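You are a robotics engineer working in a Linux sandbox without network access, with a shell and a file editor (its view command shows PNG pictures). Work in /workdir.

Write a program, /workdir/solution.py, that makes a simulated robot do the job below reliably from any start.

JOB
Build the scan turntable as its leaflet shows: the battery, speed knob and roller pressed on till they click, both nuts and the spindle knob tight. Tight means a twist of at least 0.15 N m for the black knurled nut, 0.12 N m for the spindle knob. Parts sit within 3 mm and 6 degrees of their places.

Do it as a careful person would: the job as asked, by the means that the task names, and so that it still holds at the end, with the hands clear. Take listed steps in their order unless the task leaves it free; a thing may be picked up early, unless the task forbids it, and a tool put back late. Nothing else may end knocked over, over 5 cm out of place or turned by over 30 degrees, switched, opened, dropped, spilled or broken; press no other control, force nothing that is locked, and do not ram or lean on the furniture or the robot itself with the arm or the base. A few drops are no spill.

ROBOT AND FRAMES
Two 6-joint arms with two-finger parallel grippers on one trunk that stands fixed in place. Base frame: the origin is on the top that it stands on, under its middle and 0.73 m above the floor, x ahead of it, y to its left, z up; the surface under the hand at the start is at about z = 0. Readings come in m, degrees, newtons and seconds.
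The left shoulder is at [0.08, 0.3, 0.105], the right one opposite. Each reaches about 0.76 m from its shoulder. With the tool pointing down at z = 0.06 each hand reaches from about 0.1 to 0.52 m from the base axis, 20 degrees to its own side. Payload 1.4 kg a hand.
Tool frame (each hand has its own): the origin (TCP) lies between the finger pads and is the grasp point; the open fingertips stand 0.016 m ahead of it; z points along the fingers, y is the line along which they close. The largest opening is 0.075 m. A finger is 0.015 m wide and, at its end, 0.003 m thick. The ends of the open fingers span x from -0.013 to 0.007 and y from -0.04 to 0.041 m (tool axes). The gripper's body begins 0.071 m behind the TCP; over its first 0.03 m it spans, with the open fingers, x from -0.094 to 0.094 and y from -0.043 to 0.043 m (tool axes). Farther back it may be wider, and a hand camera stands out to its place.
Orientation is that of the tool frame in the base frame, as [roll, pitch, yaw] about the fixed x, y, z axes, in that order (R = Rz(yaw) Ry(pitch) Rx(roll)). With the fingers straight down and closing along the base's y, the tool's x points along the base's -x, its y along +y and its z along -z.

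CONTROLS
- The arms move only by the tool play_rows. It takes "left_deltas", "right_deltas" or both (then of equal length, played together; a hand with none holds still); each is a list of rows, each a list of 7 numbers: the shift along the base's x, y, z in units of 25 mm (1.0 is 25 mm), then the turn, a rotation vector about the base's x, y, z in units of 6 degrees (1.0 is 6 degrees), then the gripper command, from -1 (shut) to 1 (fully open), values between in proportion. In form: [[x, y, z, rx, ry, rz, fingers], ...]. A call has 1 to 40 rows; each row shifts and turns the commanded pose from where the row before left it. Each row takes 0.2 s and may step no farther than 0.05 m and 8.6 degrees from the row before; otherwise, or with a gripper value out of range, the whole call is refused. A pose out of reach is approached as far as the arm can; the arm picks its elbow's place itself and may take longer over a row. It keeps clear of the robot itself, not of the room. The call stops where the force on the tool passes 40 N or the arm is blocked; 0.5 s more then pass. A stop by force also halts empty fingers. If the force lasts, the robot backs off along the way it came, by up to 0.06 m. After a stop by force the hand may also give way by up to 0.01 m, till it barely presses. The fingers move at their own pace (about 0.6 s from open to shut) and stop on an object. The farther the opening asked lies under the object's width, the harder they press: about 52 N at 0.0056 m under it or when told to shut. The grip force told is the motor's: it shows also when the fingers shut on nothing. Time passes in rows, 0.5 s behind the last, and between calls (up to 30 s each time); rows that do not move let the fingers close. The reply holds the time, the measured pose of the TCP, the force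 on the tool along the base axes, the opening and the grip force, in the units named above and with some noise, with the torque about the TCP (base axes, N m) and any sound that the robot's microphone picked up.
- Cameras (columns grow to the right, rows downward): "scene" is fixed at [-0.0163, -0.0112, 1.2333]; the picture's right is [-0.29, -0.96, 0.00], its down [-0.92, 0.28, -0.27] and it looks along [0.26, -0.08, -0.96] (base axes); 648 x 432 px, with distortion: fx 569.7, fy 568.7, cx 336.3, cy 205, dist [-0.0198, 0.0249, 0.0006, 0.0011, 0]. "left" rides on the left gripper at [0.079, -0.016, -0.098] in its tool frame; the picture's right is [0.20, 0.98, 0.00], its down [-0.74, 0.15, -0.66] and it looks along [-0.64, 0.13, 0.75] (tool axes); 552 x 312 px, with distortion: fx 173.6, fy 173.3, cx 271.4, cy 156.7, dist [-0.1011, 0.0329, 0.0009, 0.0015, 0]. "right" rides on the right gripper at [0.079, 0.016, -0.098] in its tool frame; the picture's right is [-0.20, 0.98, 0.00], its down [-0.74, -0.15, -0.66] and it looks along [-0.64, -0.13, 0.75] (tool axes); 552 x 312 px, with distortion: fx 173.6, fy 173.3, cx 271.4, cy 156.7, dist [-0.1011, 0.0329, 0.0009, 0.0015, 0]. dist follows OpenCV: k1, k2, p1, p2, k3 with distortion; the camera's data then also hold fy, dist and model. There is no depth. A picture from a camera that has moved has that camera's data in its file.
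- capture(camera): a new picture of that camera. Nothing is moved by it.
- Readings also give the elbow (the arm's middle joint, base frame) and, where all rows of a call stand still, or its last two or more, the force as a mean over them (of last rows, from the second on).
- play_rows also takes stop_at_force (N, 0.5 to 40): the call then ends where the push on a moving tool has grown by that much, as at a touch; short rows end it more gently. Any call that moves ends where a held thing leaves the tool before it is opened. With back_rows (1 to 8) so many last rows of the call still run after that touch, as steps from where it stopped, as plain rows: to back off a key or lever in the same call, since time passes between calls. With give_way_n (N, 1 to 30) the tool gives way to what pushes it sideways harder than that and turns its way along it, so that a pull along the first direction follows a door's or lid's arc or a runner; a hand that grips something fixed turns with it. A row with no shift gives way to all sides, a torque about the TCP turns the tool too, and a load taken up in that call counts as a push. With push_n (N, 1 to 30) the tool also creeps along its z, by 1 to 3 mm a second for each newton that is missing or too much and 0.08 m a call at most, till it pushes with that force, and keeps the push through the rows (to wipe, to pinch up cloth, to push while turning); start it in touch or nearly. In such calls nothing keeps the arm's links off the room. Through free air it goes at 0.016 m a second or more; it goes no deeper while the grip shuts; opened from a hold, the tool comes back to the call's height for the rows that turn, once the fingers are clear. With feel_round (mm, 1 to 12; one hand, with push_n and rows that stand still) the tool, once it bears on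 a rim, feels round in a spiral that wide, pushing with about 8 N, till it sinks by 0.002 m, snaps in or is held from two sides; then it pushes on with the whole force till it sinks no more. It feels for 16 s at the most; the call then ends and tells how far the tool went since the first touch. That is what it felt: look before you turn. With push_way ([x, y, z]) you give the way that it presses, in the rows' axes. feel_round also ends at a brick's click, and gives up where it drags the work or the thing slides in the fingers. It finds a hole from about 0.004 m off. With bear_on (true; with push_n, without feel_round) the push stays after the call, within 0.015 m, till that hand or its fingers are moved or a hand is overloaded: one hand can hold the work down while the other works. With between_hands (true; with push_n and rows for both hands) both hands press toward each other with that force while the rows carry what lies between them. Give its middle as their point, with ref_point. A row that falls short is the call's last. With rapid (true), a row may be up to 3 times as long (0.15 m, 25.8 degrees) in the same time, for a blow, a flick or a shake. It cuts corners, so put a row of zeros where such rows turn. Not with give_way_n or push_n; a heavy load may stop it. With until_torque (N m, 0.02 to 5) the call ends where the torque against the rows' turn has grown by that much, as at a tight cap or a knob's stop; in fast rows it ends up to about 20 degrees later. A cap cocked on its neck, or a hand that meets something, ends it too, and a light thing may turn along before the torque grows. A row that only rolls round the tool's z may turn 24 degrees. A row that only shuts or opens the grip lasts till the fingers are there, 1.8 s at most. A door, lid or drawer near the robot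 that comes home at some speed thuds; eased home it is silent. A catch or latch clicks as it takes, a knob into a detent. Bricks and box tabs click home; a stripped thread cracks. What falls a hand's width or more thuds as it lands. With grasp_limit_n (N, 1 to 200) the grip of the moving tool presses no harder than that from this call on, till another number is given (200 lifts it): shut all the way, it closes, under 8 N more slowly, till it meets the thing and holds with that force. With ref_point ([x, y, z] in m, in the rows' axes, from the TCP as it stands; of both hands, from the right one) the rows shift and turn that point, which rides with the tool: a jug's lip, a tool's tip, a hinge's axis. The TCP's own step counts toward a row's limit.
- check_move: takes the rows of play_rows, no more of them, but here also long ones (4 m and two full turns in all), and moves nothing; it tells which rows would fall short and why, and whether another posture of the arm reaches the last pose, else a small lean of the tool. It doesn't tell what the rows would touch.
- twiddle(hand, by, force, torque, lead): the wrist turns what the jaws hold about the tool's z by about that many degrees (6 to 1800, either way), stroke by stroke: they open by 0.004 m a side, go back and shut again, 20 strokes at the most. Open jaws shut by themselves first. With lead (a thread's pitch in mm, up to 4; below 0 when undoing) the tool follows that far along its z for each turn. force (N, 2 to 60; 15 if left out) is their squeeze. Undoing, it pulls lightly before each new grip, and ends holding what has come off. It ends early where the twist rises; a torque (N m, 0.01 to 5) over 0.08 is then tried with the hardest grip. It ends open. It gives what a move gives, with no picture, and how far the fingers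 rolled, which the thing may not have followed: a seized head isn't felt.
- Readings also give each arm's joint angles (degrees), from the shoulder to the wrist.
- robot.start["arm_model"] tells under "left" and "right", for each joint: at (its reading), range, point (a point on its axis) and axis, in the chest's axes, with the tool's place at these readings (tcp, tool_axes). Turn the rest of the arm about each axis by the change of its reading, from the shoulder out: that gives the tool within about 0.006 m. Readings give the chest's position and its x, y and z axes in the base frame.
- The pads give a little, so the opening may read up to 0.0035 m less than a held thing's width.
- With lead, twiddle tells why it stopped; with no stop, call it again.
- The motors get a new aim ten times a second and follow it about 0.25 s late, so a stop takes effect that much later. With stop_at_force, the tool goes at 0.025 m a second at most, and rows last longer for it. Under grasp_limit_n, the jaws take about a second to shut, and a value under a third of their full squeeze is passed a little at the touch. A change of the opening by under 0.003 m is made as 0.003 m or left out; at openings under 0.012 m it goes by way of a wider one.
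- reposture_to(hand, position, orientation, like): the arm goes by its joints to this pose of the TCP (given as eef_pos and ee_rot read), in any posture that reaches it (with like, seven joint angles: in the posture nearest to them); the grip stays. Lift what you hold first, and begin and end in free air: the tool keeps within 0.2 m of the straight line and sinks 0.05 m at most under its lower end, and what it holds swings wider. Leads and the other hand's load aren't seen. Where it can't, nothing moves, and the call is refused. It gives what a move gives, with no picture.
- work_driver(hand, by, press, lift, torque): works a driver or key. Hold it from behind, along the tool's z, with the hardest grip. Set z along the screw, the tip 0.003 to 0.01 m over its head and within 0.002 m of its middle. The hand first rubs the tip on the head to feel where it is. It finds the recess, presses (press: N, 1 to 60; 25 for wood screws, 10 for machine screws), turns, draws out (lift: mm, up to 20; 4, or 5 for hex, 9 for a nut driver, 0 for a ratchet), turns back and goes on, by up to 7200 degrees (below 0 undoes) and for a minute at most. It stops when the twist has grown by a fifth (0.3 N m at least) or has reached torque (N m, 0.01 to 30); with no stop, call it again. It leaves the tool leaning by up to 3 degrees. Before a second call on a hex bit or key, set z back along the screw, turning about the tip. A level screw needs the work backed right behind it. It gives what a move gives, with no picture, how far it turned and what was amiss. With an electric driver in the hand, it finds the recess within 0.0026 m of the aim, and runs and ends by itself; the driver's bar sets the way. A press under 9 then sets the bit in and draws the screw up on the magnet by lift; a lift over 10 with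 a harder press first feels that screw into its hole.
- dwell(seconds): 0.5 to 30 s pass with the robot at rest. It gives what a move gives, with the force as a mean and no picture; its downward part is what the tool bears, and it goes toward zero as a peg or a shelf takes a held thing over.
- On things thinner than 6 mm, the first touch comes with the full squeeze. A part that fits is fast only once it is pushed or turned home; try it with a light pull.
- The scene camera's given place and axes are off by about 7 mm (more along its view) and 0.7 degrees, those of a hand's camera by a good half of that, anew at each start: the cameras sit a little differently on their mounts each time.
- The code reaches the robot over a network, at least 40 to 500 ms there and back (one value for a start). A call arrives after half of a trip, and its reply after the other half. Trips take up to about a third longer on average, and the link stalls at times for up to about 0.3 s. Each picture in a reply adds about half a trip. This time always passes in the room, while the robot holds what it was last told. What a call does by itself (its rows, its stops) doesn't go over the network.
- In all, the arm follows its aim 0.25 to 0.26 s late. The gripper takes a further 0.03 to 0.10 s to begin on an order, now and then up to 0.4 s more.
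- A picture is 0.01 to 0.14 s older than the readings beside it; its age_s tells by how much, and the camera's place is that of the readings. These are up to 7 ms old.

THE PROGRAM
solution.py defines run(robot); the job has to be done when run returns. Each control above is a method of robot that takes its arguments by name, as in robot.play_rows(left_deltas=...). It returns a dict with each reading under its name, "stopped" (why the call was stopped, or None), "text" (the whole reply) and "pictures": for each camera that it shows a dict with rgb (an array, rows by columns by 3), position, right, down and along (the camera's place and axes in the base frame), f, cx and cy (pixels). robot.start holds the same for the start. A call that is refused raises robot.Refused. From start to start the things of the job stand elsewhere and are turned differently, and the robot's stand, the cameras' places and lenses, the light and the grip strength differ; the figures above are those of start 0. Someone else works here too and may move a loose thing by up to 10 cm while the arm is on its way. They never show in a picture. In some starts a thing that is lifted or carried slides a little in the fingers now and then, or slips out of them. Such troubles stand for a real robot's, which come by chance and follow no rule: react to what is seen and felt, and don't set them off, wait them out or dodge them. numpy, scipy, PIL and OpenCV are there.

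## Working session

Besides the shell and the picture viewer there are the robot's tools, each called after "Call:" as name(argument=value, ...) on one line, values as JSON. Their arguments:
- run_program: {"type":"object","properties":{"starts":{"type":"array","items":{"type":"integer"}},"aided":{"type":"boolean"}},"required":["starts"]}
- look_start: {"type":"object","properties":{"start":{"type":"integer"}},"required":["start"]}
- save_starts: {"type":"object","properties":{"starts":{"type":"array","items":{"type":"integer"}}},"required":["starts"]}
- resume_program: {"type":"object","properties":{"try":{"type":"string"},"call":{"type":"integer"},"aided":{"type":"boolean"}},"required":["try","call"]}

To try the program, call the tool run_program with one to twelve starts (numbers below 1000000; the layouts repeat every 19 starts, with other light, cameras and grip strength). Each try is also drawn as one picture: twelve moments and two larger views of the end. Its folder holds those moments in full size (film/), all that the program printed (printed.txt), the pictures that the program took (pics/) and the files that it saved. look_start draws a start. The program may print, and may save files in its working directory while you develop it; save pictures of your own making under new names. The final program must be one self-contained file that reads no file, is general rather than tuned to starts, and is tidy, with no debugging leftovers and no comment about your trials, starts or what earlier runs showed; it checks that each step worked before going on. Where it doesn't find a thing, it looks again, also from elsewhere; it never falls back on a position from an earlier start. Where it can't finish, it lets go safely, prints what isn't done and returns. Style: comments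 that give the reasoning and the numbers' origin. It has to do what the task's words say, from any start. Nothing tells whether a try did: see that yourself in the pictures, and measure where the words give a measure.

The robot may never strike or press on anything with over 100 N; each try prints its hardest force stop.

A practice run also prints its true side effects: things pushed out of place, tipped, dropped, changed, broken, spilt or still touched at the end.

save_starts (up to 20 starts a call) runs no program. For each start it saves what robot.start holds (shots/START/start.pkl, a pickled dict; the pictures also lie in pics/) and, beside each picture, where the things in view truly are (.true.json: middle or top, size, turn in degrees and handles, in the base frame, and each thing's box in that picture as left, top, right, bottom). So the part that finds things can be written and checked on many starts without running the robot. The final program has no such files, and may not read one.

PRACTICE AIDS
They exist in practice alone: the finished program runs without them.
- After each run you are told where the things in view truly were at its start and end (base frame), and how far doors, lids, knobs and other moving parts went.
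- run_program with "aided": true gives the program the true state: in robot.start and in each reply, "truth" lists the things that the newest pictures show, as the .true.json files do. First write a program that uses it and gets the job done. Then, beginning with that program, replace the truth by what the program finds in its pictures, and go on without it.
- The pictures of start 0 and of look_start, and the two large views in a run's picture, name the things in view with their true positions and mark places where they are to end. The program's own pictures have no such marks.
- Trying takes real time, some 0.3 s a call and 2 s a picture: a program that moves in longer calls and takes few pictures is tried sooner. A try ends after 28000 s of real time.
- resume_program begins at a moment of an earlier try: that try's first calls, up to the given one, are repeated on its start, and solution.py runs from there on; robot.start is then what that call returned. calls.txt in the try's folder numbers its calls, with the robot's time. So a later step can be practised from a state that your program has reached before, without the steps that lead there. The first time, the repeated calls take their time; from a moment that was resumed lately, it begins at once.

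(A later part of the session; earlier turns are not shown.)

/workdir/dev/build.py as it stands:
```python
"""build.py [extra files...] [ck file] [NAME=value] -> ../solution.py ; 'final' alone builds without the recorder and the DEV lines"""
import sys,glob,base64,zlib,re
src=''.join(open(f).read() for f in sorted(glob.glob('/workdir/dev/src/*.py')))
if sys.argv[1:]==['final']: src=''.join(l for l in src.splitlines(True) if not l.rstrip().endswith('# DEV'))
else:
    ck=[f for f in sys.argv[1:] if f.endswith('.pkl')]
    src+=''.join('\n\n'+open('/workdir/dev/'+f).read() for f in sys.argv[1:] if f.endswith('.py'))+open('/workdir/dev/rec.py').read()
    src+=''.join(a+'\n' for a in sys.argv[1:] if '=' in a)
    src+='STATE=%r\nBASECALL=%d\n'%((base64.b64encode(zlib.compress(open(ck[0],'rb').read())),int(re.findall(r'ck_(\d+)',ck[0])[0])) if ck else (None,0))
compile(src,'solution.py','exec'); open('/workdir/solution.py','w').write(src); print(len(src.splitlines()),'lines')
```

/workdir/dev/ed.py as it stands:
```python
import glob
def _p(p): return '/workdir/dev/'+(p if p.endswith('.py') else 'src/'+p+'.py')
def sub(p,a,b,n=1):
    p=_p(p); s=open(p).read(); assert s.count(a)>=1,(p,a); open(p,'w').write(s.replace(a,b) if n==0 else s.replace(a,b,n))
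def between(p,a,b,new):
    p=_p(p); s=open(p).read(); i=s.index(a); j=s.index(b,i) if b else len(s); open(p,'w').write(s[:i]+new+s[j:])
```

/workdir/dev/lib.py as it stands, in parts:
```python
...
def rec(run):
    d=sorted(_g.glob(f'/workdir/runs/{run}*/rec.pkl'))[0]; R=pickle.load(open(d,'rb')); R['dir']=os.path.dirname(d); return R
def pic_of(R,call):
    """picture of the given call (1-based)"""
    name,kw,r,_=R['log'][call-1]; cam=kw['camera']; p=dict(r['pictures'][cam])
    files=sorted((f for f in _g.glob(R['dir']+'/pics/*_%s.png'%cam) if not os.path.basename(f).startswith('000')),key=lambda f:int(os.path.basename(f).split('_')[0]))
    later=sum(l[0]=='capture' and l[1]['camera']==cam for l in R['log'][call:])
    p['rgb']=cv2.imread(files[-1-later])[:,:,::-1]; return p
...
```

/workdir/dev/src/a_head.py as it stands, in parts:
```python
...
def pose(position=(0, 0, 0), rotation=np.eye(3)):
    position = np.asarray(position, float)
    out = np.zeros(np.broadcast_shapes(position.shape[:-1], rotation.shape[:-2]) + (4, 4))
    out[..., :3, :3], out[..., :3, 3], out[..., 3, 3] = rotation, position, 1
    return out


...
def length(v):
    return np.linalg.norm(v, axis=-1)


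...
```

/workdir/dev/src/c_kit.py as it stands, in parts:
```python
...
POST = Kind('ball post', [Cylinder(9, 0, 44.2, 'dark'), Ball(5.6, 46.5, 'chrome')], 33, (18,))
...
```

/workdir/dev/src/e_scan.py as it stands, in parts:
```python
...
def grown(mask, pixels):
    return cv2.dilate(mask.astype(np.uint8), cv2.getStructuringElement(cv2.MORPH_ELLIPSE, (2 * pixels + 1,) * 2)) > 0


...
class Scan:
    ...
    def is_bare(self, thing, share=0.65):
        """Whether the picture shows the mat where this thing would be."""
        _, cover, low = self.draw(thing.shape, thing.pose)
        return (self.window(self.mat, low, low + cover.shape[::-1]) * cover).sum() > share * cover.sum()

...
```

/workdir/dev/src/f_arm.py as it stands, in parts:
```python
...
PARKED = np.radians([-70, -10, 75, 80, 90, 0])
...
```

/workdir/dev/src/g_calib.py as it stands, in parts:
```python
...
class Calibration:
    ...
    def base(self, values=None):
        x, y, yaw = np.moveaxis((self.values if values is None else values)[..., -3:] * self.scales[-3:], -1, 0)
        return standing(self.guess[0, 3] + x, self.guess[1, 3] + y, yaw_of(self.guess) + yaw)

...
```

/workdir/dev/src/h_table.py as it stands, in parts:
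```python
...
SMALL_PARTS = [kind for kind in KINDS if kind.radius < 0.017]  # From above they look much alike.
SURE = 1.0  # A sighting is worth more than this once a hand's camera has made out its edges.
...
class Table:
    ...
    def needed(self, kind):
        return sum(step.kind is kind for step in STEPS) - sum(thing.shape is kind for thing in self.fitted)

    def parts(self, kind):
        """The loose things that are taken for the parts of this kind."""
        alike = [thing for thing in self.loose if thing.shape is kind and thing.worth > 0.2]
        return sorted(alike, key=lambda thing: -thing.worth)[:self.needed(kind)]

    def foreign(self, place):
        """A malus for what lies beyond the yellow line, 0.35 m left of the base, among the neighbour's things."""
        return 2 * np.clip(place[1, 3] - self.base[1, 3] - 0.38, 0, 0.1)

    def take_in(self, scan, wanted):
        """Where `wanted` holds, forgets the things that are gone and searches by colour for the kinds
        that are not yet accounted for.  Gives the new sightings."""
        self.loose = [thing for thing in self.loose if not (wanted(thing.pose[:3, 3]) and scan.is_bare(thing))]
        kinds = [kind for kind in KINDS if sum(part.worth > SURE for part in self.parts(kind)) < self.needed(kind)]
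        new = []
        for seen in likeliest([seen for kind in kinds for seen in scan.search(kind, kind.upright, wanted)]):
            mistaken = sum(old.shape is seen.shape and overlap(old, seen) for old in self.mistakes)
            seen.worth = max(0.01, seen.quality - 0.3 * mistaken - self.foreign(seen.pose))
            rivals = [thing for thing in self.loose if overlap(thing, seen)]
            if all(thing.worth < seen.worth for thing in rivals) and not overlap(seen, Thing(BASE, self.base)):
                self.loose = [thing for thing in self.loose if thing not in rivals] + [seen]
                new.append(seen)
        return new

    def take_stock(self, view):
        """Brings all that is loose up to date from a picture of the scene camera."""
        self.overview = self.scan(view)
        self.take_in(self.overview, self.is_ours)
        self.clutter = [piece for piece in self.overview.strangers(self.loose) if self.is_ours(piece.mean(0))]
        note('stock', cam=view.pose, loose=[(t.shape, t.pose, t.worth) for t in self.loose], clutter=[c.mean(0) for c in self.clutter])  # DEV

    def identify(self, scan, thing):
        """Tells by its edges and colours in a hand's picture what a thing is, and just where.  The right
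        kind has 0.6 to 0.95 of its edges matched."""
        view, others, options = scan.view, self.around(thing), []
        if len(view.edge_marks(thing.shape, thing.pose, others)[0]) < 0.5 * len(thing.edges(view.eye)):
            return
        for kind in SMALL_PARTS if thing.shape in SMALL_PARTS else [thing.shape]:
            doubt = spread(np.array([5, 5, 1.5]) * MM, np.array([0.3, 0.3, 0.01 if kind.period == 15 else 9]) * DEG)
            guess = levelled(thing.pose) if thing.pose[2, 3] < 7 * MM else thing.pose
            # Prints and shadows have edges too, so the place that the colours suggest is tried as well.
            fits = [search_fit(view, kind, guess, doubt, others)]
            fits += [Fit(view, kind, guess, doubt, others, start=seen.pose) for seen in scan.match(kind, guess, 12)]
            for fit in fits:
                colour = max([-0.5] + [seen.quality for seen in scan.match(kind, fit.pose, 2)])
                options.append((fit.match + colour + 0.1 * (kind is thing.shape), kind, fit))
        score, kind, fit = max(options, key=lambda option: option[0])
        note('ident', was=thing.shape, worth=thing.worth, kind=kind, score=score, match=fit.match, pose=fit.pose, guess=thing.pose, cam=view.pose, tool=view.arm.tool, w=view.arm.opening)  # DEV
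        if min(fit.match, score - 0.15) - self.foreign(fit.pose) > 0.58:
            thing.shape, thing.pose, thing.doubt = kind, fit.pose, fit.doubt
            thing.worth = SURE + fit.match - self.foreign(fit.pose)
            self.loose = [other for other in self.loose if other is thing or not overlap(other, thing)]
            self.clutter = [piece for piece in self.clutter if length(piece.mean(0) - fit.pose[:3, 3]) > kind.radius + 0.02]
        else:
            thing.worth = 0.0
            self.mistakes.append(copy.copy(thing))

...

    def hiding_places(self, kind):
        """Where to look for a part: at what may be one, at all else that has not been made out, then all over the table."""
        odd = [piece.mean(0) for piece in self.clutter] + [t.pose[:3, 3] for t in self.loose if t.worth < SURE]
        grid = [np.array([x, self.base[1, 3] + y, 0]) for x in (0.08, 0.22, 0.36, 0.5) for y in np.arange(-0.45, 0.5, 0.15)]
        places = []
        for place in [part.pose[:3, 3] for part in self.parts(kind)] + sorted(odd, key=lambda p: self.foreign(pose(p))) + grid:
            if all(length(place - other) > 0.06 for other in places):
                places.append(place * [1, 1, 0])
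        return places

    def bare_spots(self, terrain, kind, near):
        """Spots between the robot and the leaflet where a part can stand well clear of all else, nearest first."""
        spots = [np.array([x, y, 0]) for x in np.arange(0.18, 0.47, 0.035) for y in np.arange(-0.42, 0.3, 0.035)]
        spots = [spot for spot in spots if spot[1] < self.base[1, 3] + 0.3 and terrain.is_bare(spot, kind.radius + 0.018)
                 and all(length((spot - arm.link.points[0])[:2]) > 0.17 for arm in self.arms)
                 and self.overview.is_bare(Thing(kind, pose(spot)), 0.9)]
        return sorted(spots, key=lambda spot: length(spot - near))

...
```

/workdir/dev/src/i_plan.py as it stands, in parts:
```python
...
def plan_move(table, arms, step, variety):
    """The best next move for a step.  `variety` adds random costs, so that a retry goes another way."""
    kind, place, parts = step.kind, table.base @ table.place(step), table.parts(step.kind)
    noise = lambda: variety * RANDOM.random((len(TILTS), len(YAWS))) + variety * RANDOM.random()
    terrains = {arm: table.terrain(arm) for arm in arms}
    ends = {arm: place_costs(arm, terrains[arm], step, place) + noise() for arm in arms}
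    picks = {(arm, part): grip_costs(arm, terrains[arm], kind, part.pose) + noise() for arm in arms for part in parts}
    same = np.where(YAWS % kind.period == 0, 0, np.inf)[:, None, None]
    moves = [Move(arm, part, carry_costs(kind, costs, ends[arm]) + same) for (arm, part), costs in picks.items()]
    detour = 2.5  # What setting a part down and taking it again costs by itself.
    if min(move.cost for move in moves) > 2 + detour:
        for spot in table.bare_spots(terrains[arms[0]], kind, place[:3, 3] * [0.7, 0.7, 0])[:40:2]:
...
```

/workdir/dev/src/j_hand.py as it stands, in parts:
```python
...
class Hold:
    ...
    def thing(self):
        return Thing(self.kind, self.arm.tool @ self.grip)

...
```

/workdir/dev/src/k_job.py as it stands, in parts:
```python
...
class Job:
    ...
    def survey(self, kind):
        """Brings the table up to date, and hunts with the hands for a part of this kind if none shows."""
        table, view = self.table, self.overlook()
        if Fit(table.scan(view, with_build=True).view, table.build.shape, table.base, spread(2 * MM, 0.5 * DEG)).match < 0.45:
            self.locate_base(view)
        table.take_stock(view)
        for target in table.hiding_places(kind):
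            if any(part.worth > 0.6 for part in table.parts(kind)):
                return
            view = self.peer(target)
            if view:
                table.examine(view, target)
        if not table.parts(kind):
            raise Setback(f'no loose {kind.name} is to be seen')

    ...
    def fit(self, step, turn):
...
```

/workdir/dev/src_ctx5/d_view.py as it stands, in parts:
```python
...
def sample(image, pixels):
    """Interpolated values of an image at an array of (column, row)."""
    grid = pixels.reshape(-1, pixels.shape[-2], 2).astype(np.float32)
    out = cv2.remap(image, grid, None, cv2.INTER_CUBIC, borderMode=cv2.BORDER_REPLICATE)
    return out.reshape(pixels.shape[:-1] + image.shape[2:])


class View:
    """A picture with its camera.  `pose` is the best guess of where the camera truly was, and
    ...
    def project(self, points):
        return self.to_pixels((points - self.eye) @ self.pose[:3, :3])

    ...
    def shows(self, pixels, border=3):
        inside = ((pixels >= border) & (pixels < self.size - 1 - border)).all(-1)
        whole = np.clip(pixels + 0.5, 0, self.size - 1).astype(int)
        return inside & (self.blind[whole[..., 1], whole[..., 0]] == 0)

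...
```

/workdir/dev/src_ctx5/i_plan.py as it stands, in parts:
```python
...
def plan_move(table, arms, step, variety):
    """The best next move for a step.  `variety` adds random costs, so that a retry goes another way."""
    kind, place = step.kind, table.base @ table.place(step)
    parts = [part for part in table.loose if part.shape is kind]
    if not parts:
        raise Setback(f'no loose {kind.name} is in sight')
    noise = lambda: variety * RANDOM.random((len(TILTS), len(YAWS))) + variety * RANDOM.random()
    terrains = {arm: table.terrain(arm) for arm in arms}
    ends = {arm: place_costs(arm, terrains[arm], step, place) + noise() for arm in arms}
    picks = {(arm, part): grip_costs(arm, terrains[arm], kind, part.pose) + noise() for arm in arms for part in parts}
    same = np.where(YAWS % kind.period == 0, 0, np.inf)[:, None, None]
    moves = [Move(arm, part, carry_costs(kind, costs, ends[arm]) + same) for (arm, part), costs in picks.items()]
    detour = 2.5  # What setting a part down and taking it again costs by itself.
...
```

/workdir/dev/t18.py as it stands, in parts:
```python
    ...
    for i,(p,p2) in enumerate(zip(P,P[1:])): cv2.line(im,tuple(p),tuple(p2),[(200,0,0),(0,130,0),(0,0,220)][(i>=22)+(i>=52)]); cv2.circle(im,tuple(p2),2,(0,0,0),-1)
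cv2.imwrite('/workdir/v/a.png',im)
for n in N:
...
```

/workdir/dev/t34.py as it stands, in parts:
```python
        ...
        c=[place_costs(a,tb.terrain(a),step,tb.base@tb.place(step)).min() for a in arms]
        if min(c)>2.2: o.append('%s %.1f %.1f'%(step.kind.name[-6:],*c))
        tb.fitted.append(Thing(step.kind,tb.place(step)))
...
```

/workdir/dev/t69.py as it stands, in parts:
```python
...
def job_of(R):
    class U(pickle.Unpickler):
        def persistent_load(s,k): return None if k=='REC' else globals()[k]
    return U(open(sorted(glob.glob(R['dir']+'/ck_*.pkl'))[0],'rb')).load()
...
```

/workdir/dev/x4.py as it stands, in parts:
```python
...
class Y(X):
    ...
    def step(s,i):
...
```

```bash
cd /workdir/dev; python - <<'E'
from ed import *
between('h_table','    def parts(self, kind):','    def take_in(','''    def foreign(self, place):
        """A malus for what lies well beyond the yellow line, 0.35 m left of the base, where the neighbour's things are."""
        return 4 * np.clip(place[1, 3] - self.base[1, 3] - 0.38, 0, 0.1)

    def trusts(self, thing):
        return thing.worth > 0.6 and not self.foreign(thing.pose)

    def parts(self, kind):
        """The loose things that are taken for the parts of this kind, the likeliest first."""
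        alike = [thing for thing in self.loose if thing.shape is kind and thing.worth > 0.2]
        return sorted(alike, key=lambda thing: (not self.trusts(thing), -thing.worth))[:self.needed(kind)]

''')
sub('h_table',"if sum(part.worth > SURE for part in self.parts(kind)) < self.needed(kind)]","if self.needed(kind)\n                 > sum(part.worth > SURE and self.trusts(part) for part in self.parts(kind))]")
sub('h_table',"if min(fit.match, score - 0.15) - self.foreign(fit.pose) > 0.58:","if min(fit.match, score - 0.15) > 0.58:")
between('h_table','    def hiding_places(self, kind):','    def bare_spots(','''    def blind_spots(self):
        """The points of the table at which the overview shows neither the mat nor a known thing, amid most others first."""
        view, terrain = self.overview.view, self.terrain(self.arms[0])
        points = np.array([[x, self.base[1, 3] + y, 0] for x in np.arange(0.06, 0.57, 0.03) for y in np.arange(-0.51, 0.43, 0.03)])
        mat = sample(grown(self.overview.mat, 4).astype(np.uint8), view.project(points))
        points = points[~(view.shows(view.project(points)) & (mat > 0)) & [terrain.is_bare(point, 0.02) for point in points]]
        return sorted(points, key=lambda point: -np.sum(length(points - point) < 0.08))

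    def hiding_places(self, kind):
        """Where to look for a part till one is found: at all that has not been made out, and where the
        overview is blind.  Only then will one do that lies near the neighbour's things; else look all over."""
        odd = [thing.pose[:3, 3] for thing in self.parts(kind) + self.loose if thing.worth < SURE]
        odd = [*odd, *(piece.mean(0) for piece in self.clutter + self.rack)]
        grid = [np.array([x, self.base[1, 3] + y, 0]) for x in (0.08, 0.22, 0.36, 0.5) for y in np.arange(-0.45, 0.5, 0.15)]
        near, visited = [place for place in odd if not self.foreign(pose(place))] + self.blind_spots(), []
        for places, will_do in (near, self.trusts), (odd + grid, lambda part: part.worth > 0.6):
            for place in places:
                if any(map(will_do, self.parts(kind))):
                    return
                if all(length((place - other)[:2]) > 0.09 for other in visited):
                    visited.append(place)
                    yield place * [1, 1, 0]

''')
sub('k_job','''            if any(part.worth > 0.6 for part in table.parts(kind)):
                return
''','')
sub('i_plan',"    kind, place, parts = step.kind, table.base @ table.place(step), table.parts(step.kind)\n","    kind, place = step.kind, table.base @ table.place(step)\n    parts = [part for part in table.parts(kind) if table.trusts(part)] or table.parts(kind)[:1]\n")
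E
cat t69.py; cat mock.py | head -80
```

```text
"""true minus reckoned place of the held part at each reply"""
from lib import *
import io,glob
np.set_printoptions(precision=1)
exec(open('y1.py').read().split('def summary')[0]); KIND={k.name:k for k in KINDS}
def job_of(R):
    class U(pickle.Unpickler):
        def persistent_load(s,k): return None if k=='REC' else globals()[k]
    return U(open(sorted(glob.glob(R['dir']+'/ck_*.pkl'))[0],'rb')).load()
def errors(run):
    R=rec(run); J=job_of(R); A={a.side:a for a in J.arms}; N={}
    for n in R['notes']: N.setdefault(n['call'],[]).append(n)
    grip=None; out=[]; prev={}
    for c,L in enumerate(R['log'],1):
        for n in N.get(c,[]):
            if n['tag']=='move': side=n['arm']; k=KIND[n['kind']]; grip=None; first=True
            if n['tag']=='held' and first:
                tr=[t for t in L[2].get('truth',[]) if TNAME.get(t['name']) is k]
                if tr:
                    t=min(tr,key=lambda t:length(np.array(t['centre'])-n['tool'][:3,3])); grip=carry(inverse(n['tool']),np.array([t['centre']])); first=False
        if L[0]!='play_rows' or not isinstance(L[2],dict): continue
        r=L[2]
        if grip is not None and side+'_deltas' in L[1]:
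            a=A[side]; a.read(r)
            if L[1][side+'_deltas'][-1][6]>-.99: grip=None
            else:
                p=carry(a.tool,grip)[0]; tr=[t for t in r.get('truth',[]) if TNAME.get(t['name']) is k]
                if tr:
                    t=min(tr,key=lambda t:length(np.array(t['centre'])-p)); e=(t['centre']-p)*1e3
                    if length(e)<60: out.append((c,side,k.name,prev[side],np.degrees(a.joints),e,len(L[1][side+'_deltas']),np.degrees(a.motors.inverse(a.tool))))
        for s in A: prev[s]=np.array(r[s+'_joint angles'])[JOINTS]
    return out,A
if __name__=='__main__':
  for run in sys.argv[1:]:
    O,A=errors(run); print(run,len(O),{s:(a.link.stand[:3,3]*1e3,np.degrees(a.motors.zero-a.link.zero)) for s,a in A.items()})
    for lo,hi in((0,30),(30,35),(35,40),(40,50),(50,70),(70,150)):
      for s in A:
        E=np.array([o[5] for o in O if lo<=min(o[3][2],o[4][2])<hi and o[1]==s])
        if len(E): print('  ',s[0],lo,len(E),'z mean %.1f sd %.1f min %.1f max %.1f'%(E[:,2].mean(),E[:,2].std(),E[:,2].min(),E[:,2].max()),end=';')
      print()
    for o in O:
        if abs(o[5][2])>6.5: print('    ',o[0],o[1][0],o[2][-5:],'e %.0f>%.0f true %.0f'%(o[3][2],o[4][2],o[7][2]),o[5],o[6])
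"""kinematic stand-in with perfect sight, to catch crashes and planning gaps before a real run"""
import os; os.environ['OMP_NUM_THREADS']='1'; os.environ['OPENBLAS_NUM_THREADS']='1'
import sys,pickle,json,glob,numpy as np
sys.path.insert(0,'/workdir'); import importlib; S=importlib.import_module('solution')
class F:
    def __init__(s,view,shape,guess,doubt,*a,**k): s.pose,s.doubt,s.match,s.count=guess,doubt,.9,100
S.Fit=S.search_fit=F; S.Calibration.learn=lambda s,v:True; S.checkpoint=lambda o:0
def _stock(s,view):
    s.overview=type('O',(),dict(is_bare=lambda *a:True))()
    if not hasattr(s,'once'): s.once=1; s.loose=[S.Sighting(S.TNAME[t['name']],S.standing(*t['centre'][:2],np.radians(t['yaw']))) for t in M.truth if t['name'] in S.TNAME]
def _exam(s,view,c):
    for t in s.loose: t.worth,t.doubt=1.5,np.eye(6)
S.Table.take_stock=_stock; S.Table.examine=_exam; S.find_base=lambda *a:[S.standing(*b['centre'][:2],np.radians(b['yaw'])) for b in M.truth if 'base' in b['name']][0]
S.Table.chart=lambda s,v:setattr(s,'fixtures',S.MAST.pieces+S.find_leaflets(v,s.base))
G=dict(w=0,ins=None,turn=0)
def wrap(cls,name,before):
    f=getattr(cls,name)
    def g(s,*a,**k): before(s,*a); return f(s,*a,**k)
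    setattr(cls,name,g)
def on_pick(s,move):
    G.update(w=move.width-.002,ins=None,turn=0); M.truth[:]=[t for t in M.truth if np.hypot(*(np.array(t['centre'][:2])-move.part.pose[:2,3]))>.01]
wrap(S.Job,'pick',on_pick); wrap(S.Insertion,'run',lambda s,*a:G.update(ins=s,n=0)); wrap(S.Insertion,'peck',lambda s,*a:G.update(n=G['n']+1)); wrap(S.Job,'let_go',lambda s:G.update(ins=None)); wrap(S.Job,'tighten',lambda s:G.update(ins=None))
class Mock:
    Refused=ValueError
    def __init__(s,st):
        s.start=pickle.load(open(f'/workdir/shots/{st}/start.pkl','rb')); s.truth=[]
        for f in sorted(glob.glob(f'/workdir/shots/{st}/pics/*.true.json'))[::-1]: s.truth+=[t for t in json.load(open(f))['things'] if not any(t['centre']==u['centre'] for u in s.truth)]
        b=[t for t in s.truth if 'base' in t['name']][0]; s.r=dict(s.start); s.start['truth']=[]
        for n,k in S.TNAME.items():   # the lists are cut at 16: put what is missing on free spots
            for _ in range(sum(st.kind is k for st in S.STEPS)-sum(t['name']==n for t in s.truth)):
                p=max(([x,y] for x in np.arange(.15,.45,.03) for y in np.arange(-.5,.2,.03)),key=lambda p:min(np.hypot(p[0]-t['centre'][0],p[1]-t['centre'][1])-max(t['size'][:2])*.6 for t in s.truth))
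                s.truth.append(dict(name=n,centre=p+[0],yaw=0,tilt=0,foot_top_z=[0,.02],size=[.02]*3))
        s.k={d:S.Arm(s,d) for d in('left','right')}; s.T={d:a.tool for d,a in s.k.items()}
    def play_rows(s,**kw):
        s.r['heard']=None; s.r['stopped']=None
        for d in s.T:
            if d+'_deltas' not in kw: continue
            for row in kw[d+'_deltas']:
                st=np.array(row[:6])*np.repeat([.025,6*S.DEG],3); assert S.length(st[:3])<=.05 and S.length(st[3:])<=8.6*S.DEG,row
                s.T[d]=S.nudged(s.T[d],st); s.r[d+'_opening']=max(G['w'],(row[6]+1)/2*.075)
                if row[6]==-1 and 'until_torque' in kw:
                    G['turn']-=st[5]
                    if G['turn']>38: s.r['stopped']='torque grew'; break
            T=s.T[d]; I=G['ins']; f=0
            if I:
                floor=I.step.rim if G['n']<3 else I.step.rim-.003 if I.step.finish=='screw' and not G['turn'] else I.step.seat
                pen=max(0,floor-(T@I.hold.grip)[2,3]); T=S.raised(T,pen); f=pen*600
                if f>16: s.r['heard']='snap'
            s.r[d+'_wrist_force']=[0,0,f]; s.r[d+'_ft_torque']=[0,0,.05+.5*(G['turn']>38 and 'until_torque' not in kw)]
            if s.r['stopped']: s.T[d]=T
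            s.r[d+'_eef_pos']=T[:3,3]; s.r[d+'_ee_rot']=S.Rotation.from_matrix(T[:3,:3]).as_euler('xyz',degrees=True); s.r[d+'_joint angles']=np.insert(np.degrees(s.k[d].motors.inverse(T)),2,0); s.__dict__.setdefault('M',{})[d]=T
        return dict(s.r,pictures={})
    def check_move(s,**k): return dict(text='')
    def capture(s,camera):
        p=dict(s.start['pictures'][camera])
        if camera!='scene':
            C=s.M[camera]@s.k[camera].told_mount; p.update(position=C[:3,3],right=C[:3,0],down=C[:3,1],along=C[:3,2])
        return dict(pictures={camera:p},truth=s.truth)
if __name__=='__main__':
    os.chdir('/tmp'); S.SLACK=S.SLACK*0
    for st in sys.argv[1:]: print('== start',st); M=Mock(int(st)); S.run(M)
```

```bash
cd /workdir/dev; sed -i 's/^S.Table.take_stock=_stock;/S.Table.blind_spots=lambda s:[]; S.Table.take_stock=_stock;/' mock.py; cat > t80.py <<'E'
"""blind spots and hunting order on recorded overviews"""
from t69 import *
ims=[]
for run in sys.argv[1:]:
    R=rec(run); J=job_of(R); tb=J.table
    n=[n for n in R['notes'] if n['tag']=='stock'][0]; v=View(pic_of(R,n['call'])); v.pose=n['cam']
    for a in J.arms: a.joints=PARKED
    t0=time.time(); tb.take_stock(v); tb.loose=[t for t in tb.loose if t.shape is not POST]; t1=time.time()
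    P=tb.blind_spots(); H=list(tb.hiding_places(POST)); print(run,len(P),len(H),'%.1f %.1f'%(t1-t0,time.time()-t1))
    im=gam(v.rgb.astype(np.uint8)).copy()
    for p in v.project(np.array(P)): cv2.circle(im,tuple(p.astype(int)),2,(255,0,0),-1)
    for i,p in enumerate(v.project(np.array(H))): cv2.putText(im,str(i),tuple(p.astype(int)),0,.45,(255,255,0),1)
    ims.append(im)
cv2.imwrite('/workdir/v/a.png',np.vstack([np.hstack(ims[:2]),np.hstack(ims[2:])])[:,:,::-1])
E
python t80.py 031_start32 031_start35 031_start25 031_start30
```

```text
031_start32 95 35 0.1 0.1
031_start35 155 34 5.1 0.1
031_start25 95 35 8.5 0.1
031_start30 93 32 3.4 0.1
```

View /workdir/v/a.png

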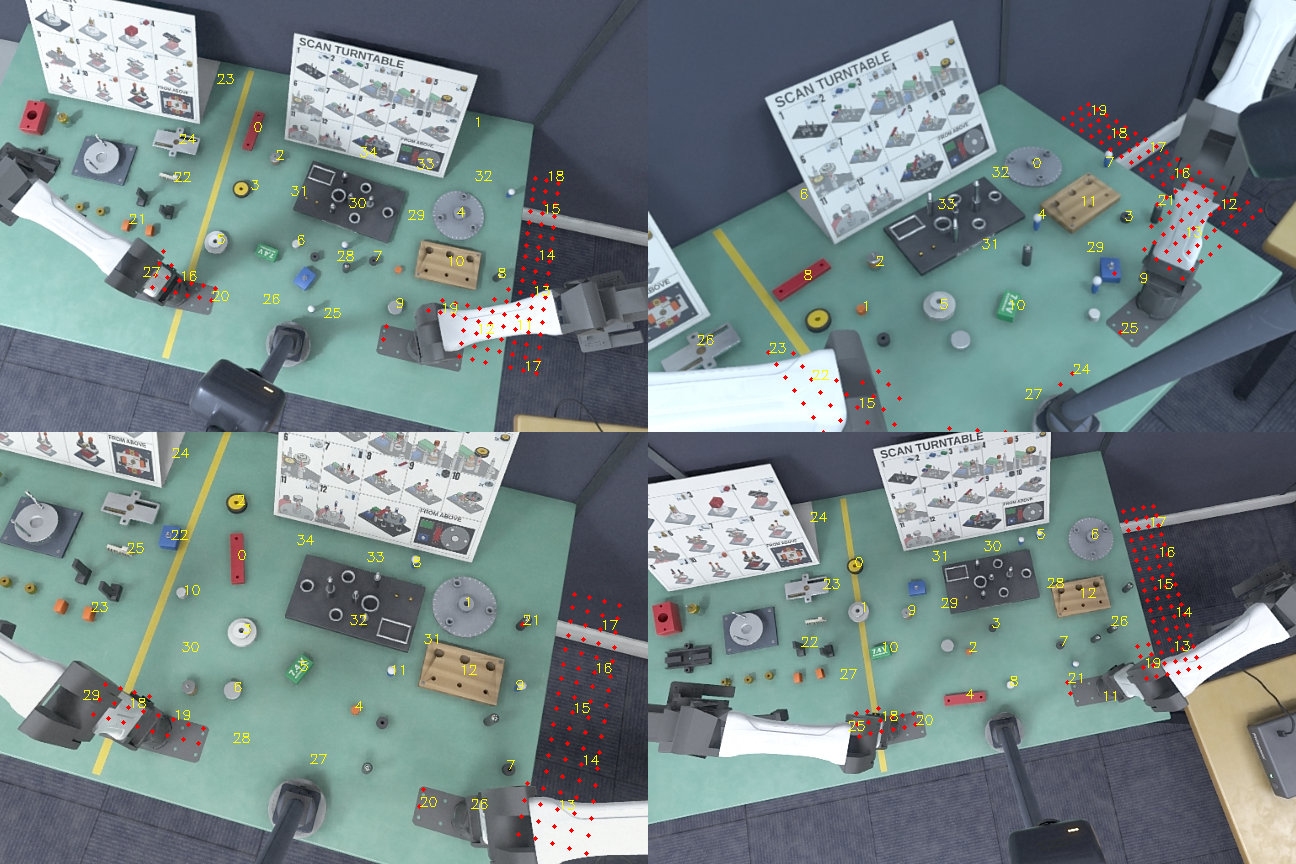

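```bash
cd /workdir/dev; python - <<'E'
from ed import *
sub('h_table',"return thing.worth > 0.6 and not self.foreign(thing.pose)","return thing.worth > 0.6 and not (thing.shape in SMALL_PARTS and self.foreign(thing.pose))")
sub('h_table',"np.arange(-0.51, 0.43, 0.03)","np.arange(-0.42, 0.43, 0.03)")
between('h_table','        odd = [thing.pose[:3, 3] for thing in self.parts(kind)','        for places, will_do','''        unsure = [thing for thing in self.parts(kind) + self.loose if thing.worth < SURE]
        near = [thing.pose[:3, 3] for thing in unsure if not self.trusts(thing)] + [piece.mean(0) for piece in self.clutter]
        near += self.blind_spots() + [piece.mean(0) for piece in self.rack] + [thing.pose[:3, 3] for thing in unsure]
        grid = [np.array([x, self.base[1, 3] + y, 0]) for x in (0.08, 0.22, 0.36, 0.5) for y in np.arange(-0.45, 0.5, 0.15)]
        visited = []
''')
sub('h_table',"for places, will_do in (near, self.trusts), (odd + grid, lambda part: part.worth > 0.6):","for places, will_do in (([place for place in near if not self.foreign(pose(place))], self.trusts),\n                                (near + grid, lambda part: part.worth > 0.6)):")
E
python build.py y1.py TRIES=6 && timeout 550 python mock.py 6 | cut -c1-600
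```

```text
2316 lines
== start 6
54 ller l p2 m90; 79 tery r p3; 103 otor l p2 m90; 126 knob l p2; 150 ller r p2; 175 dler l p2 m90; 198 drum l p2 m90; 223 post l p2 m90; [259 0] route lacks 4
246 post r p2 m90; 269 post r p2 m90; 292 idge l p2 m90; 315 nut r p3 s19 T0.55; 447 nut r p3 s18 T0.55; 573 tter r p2 m90; 596 knob r p3 s24 T0.55; [759 0] route lacks 5
759  peg l p2 m90; 782  peg r p2 m90; 805  peg r p2 m90; wall 16 calls 830 sim 0
```

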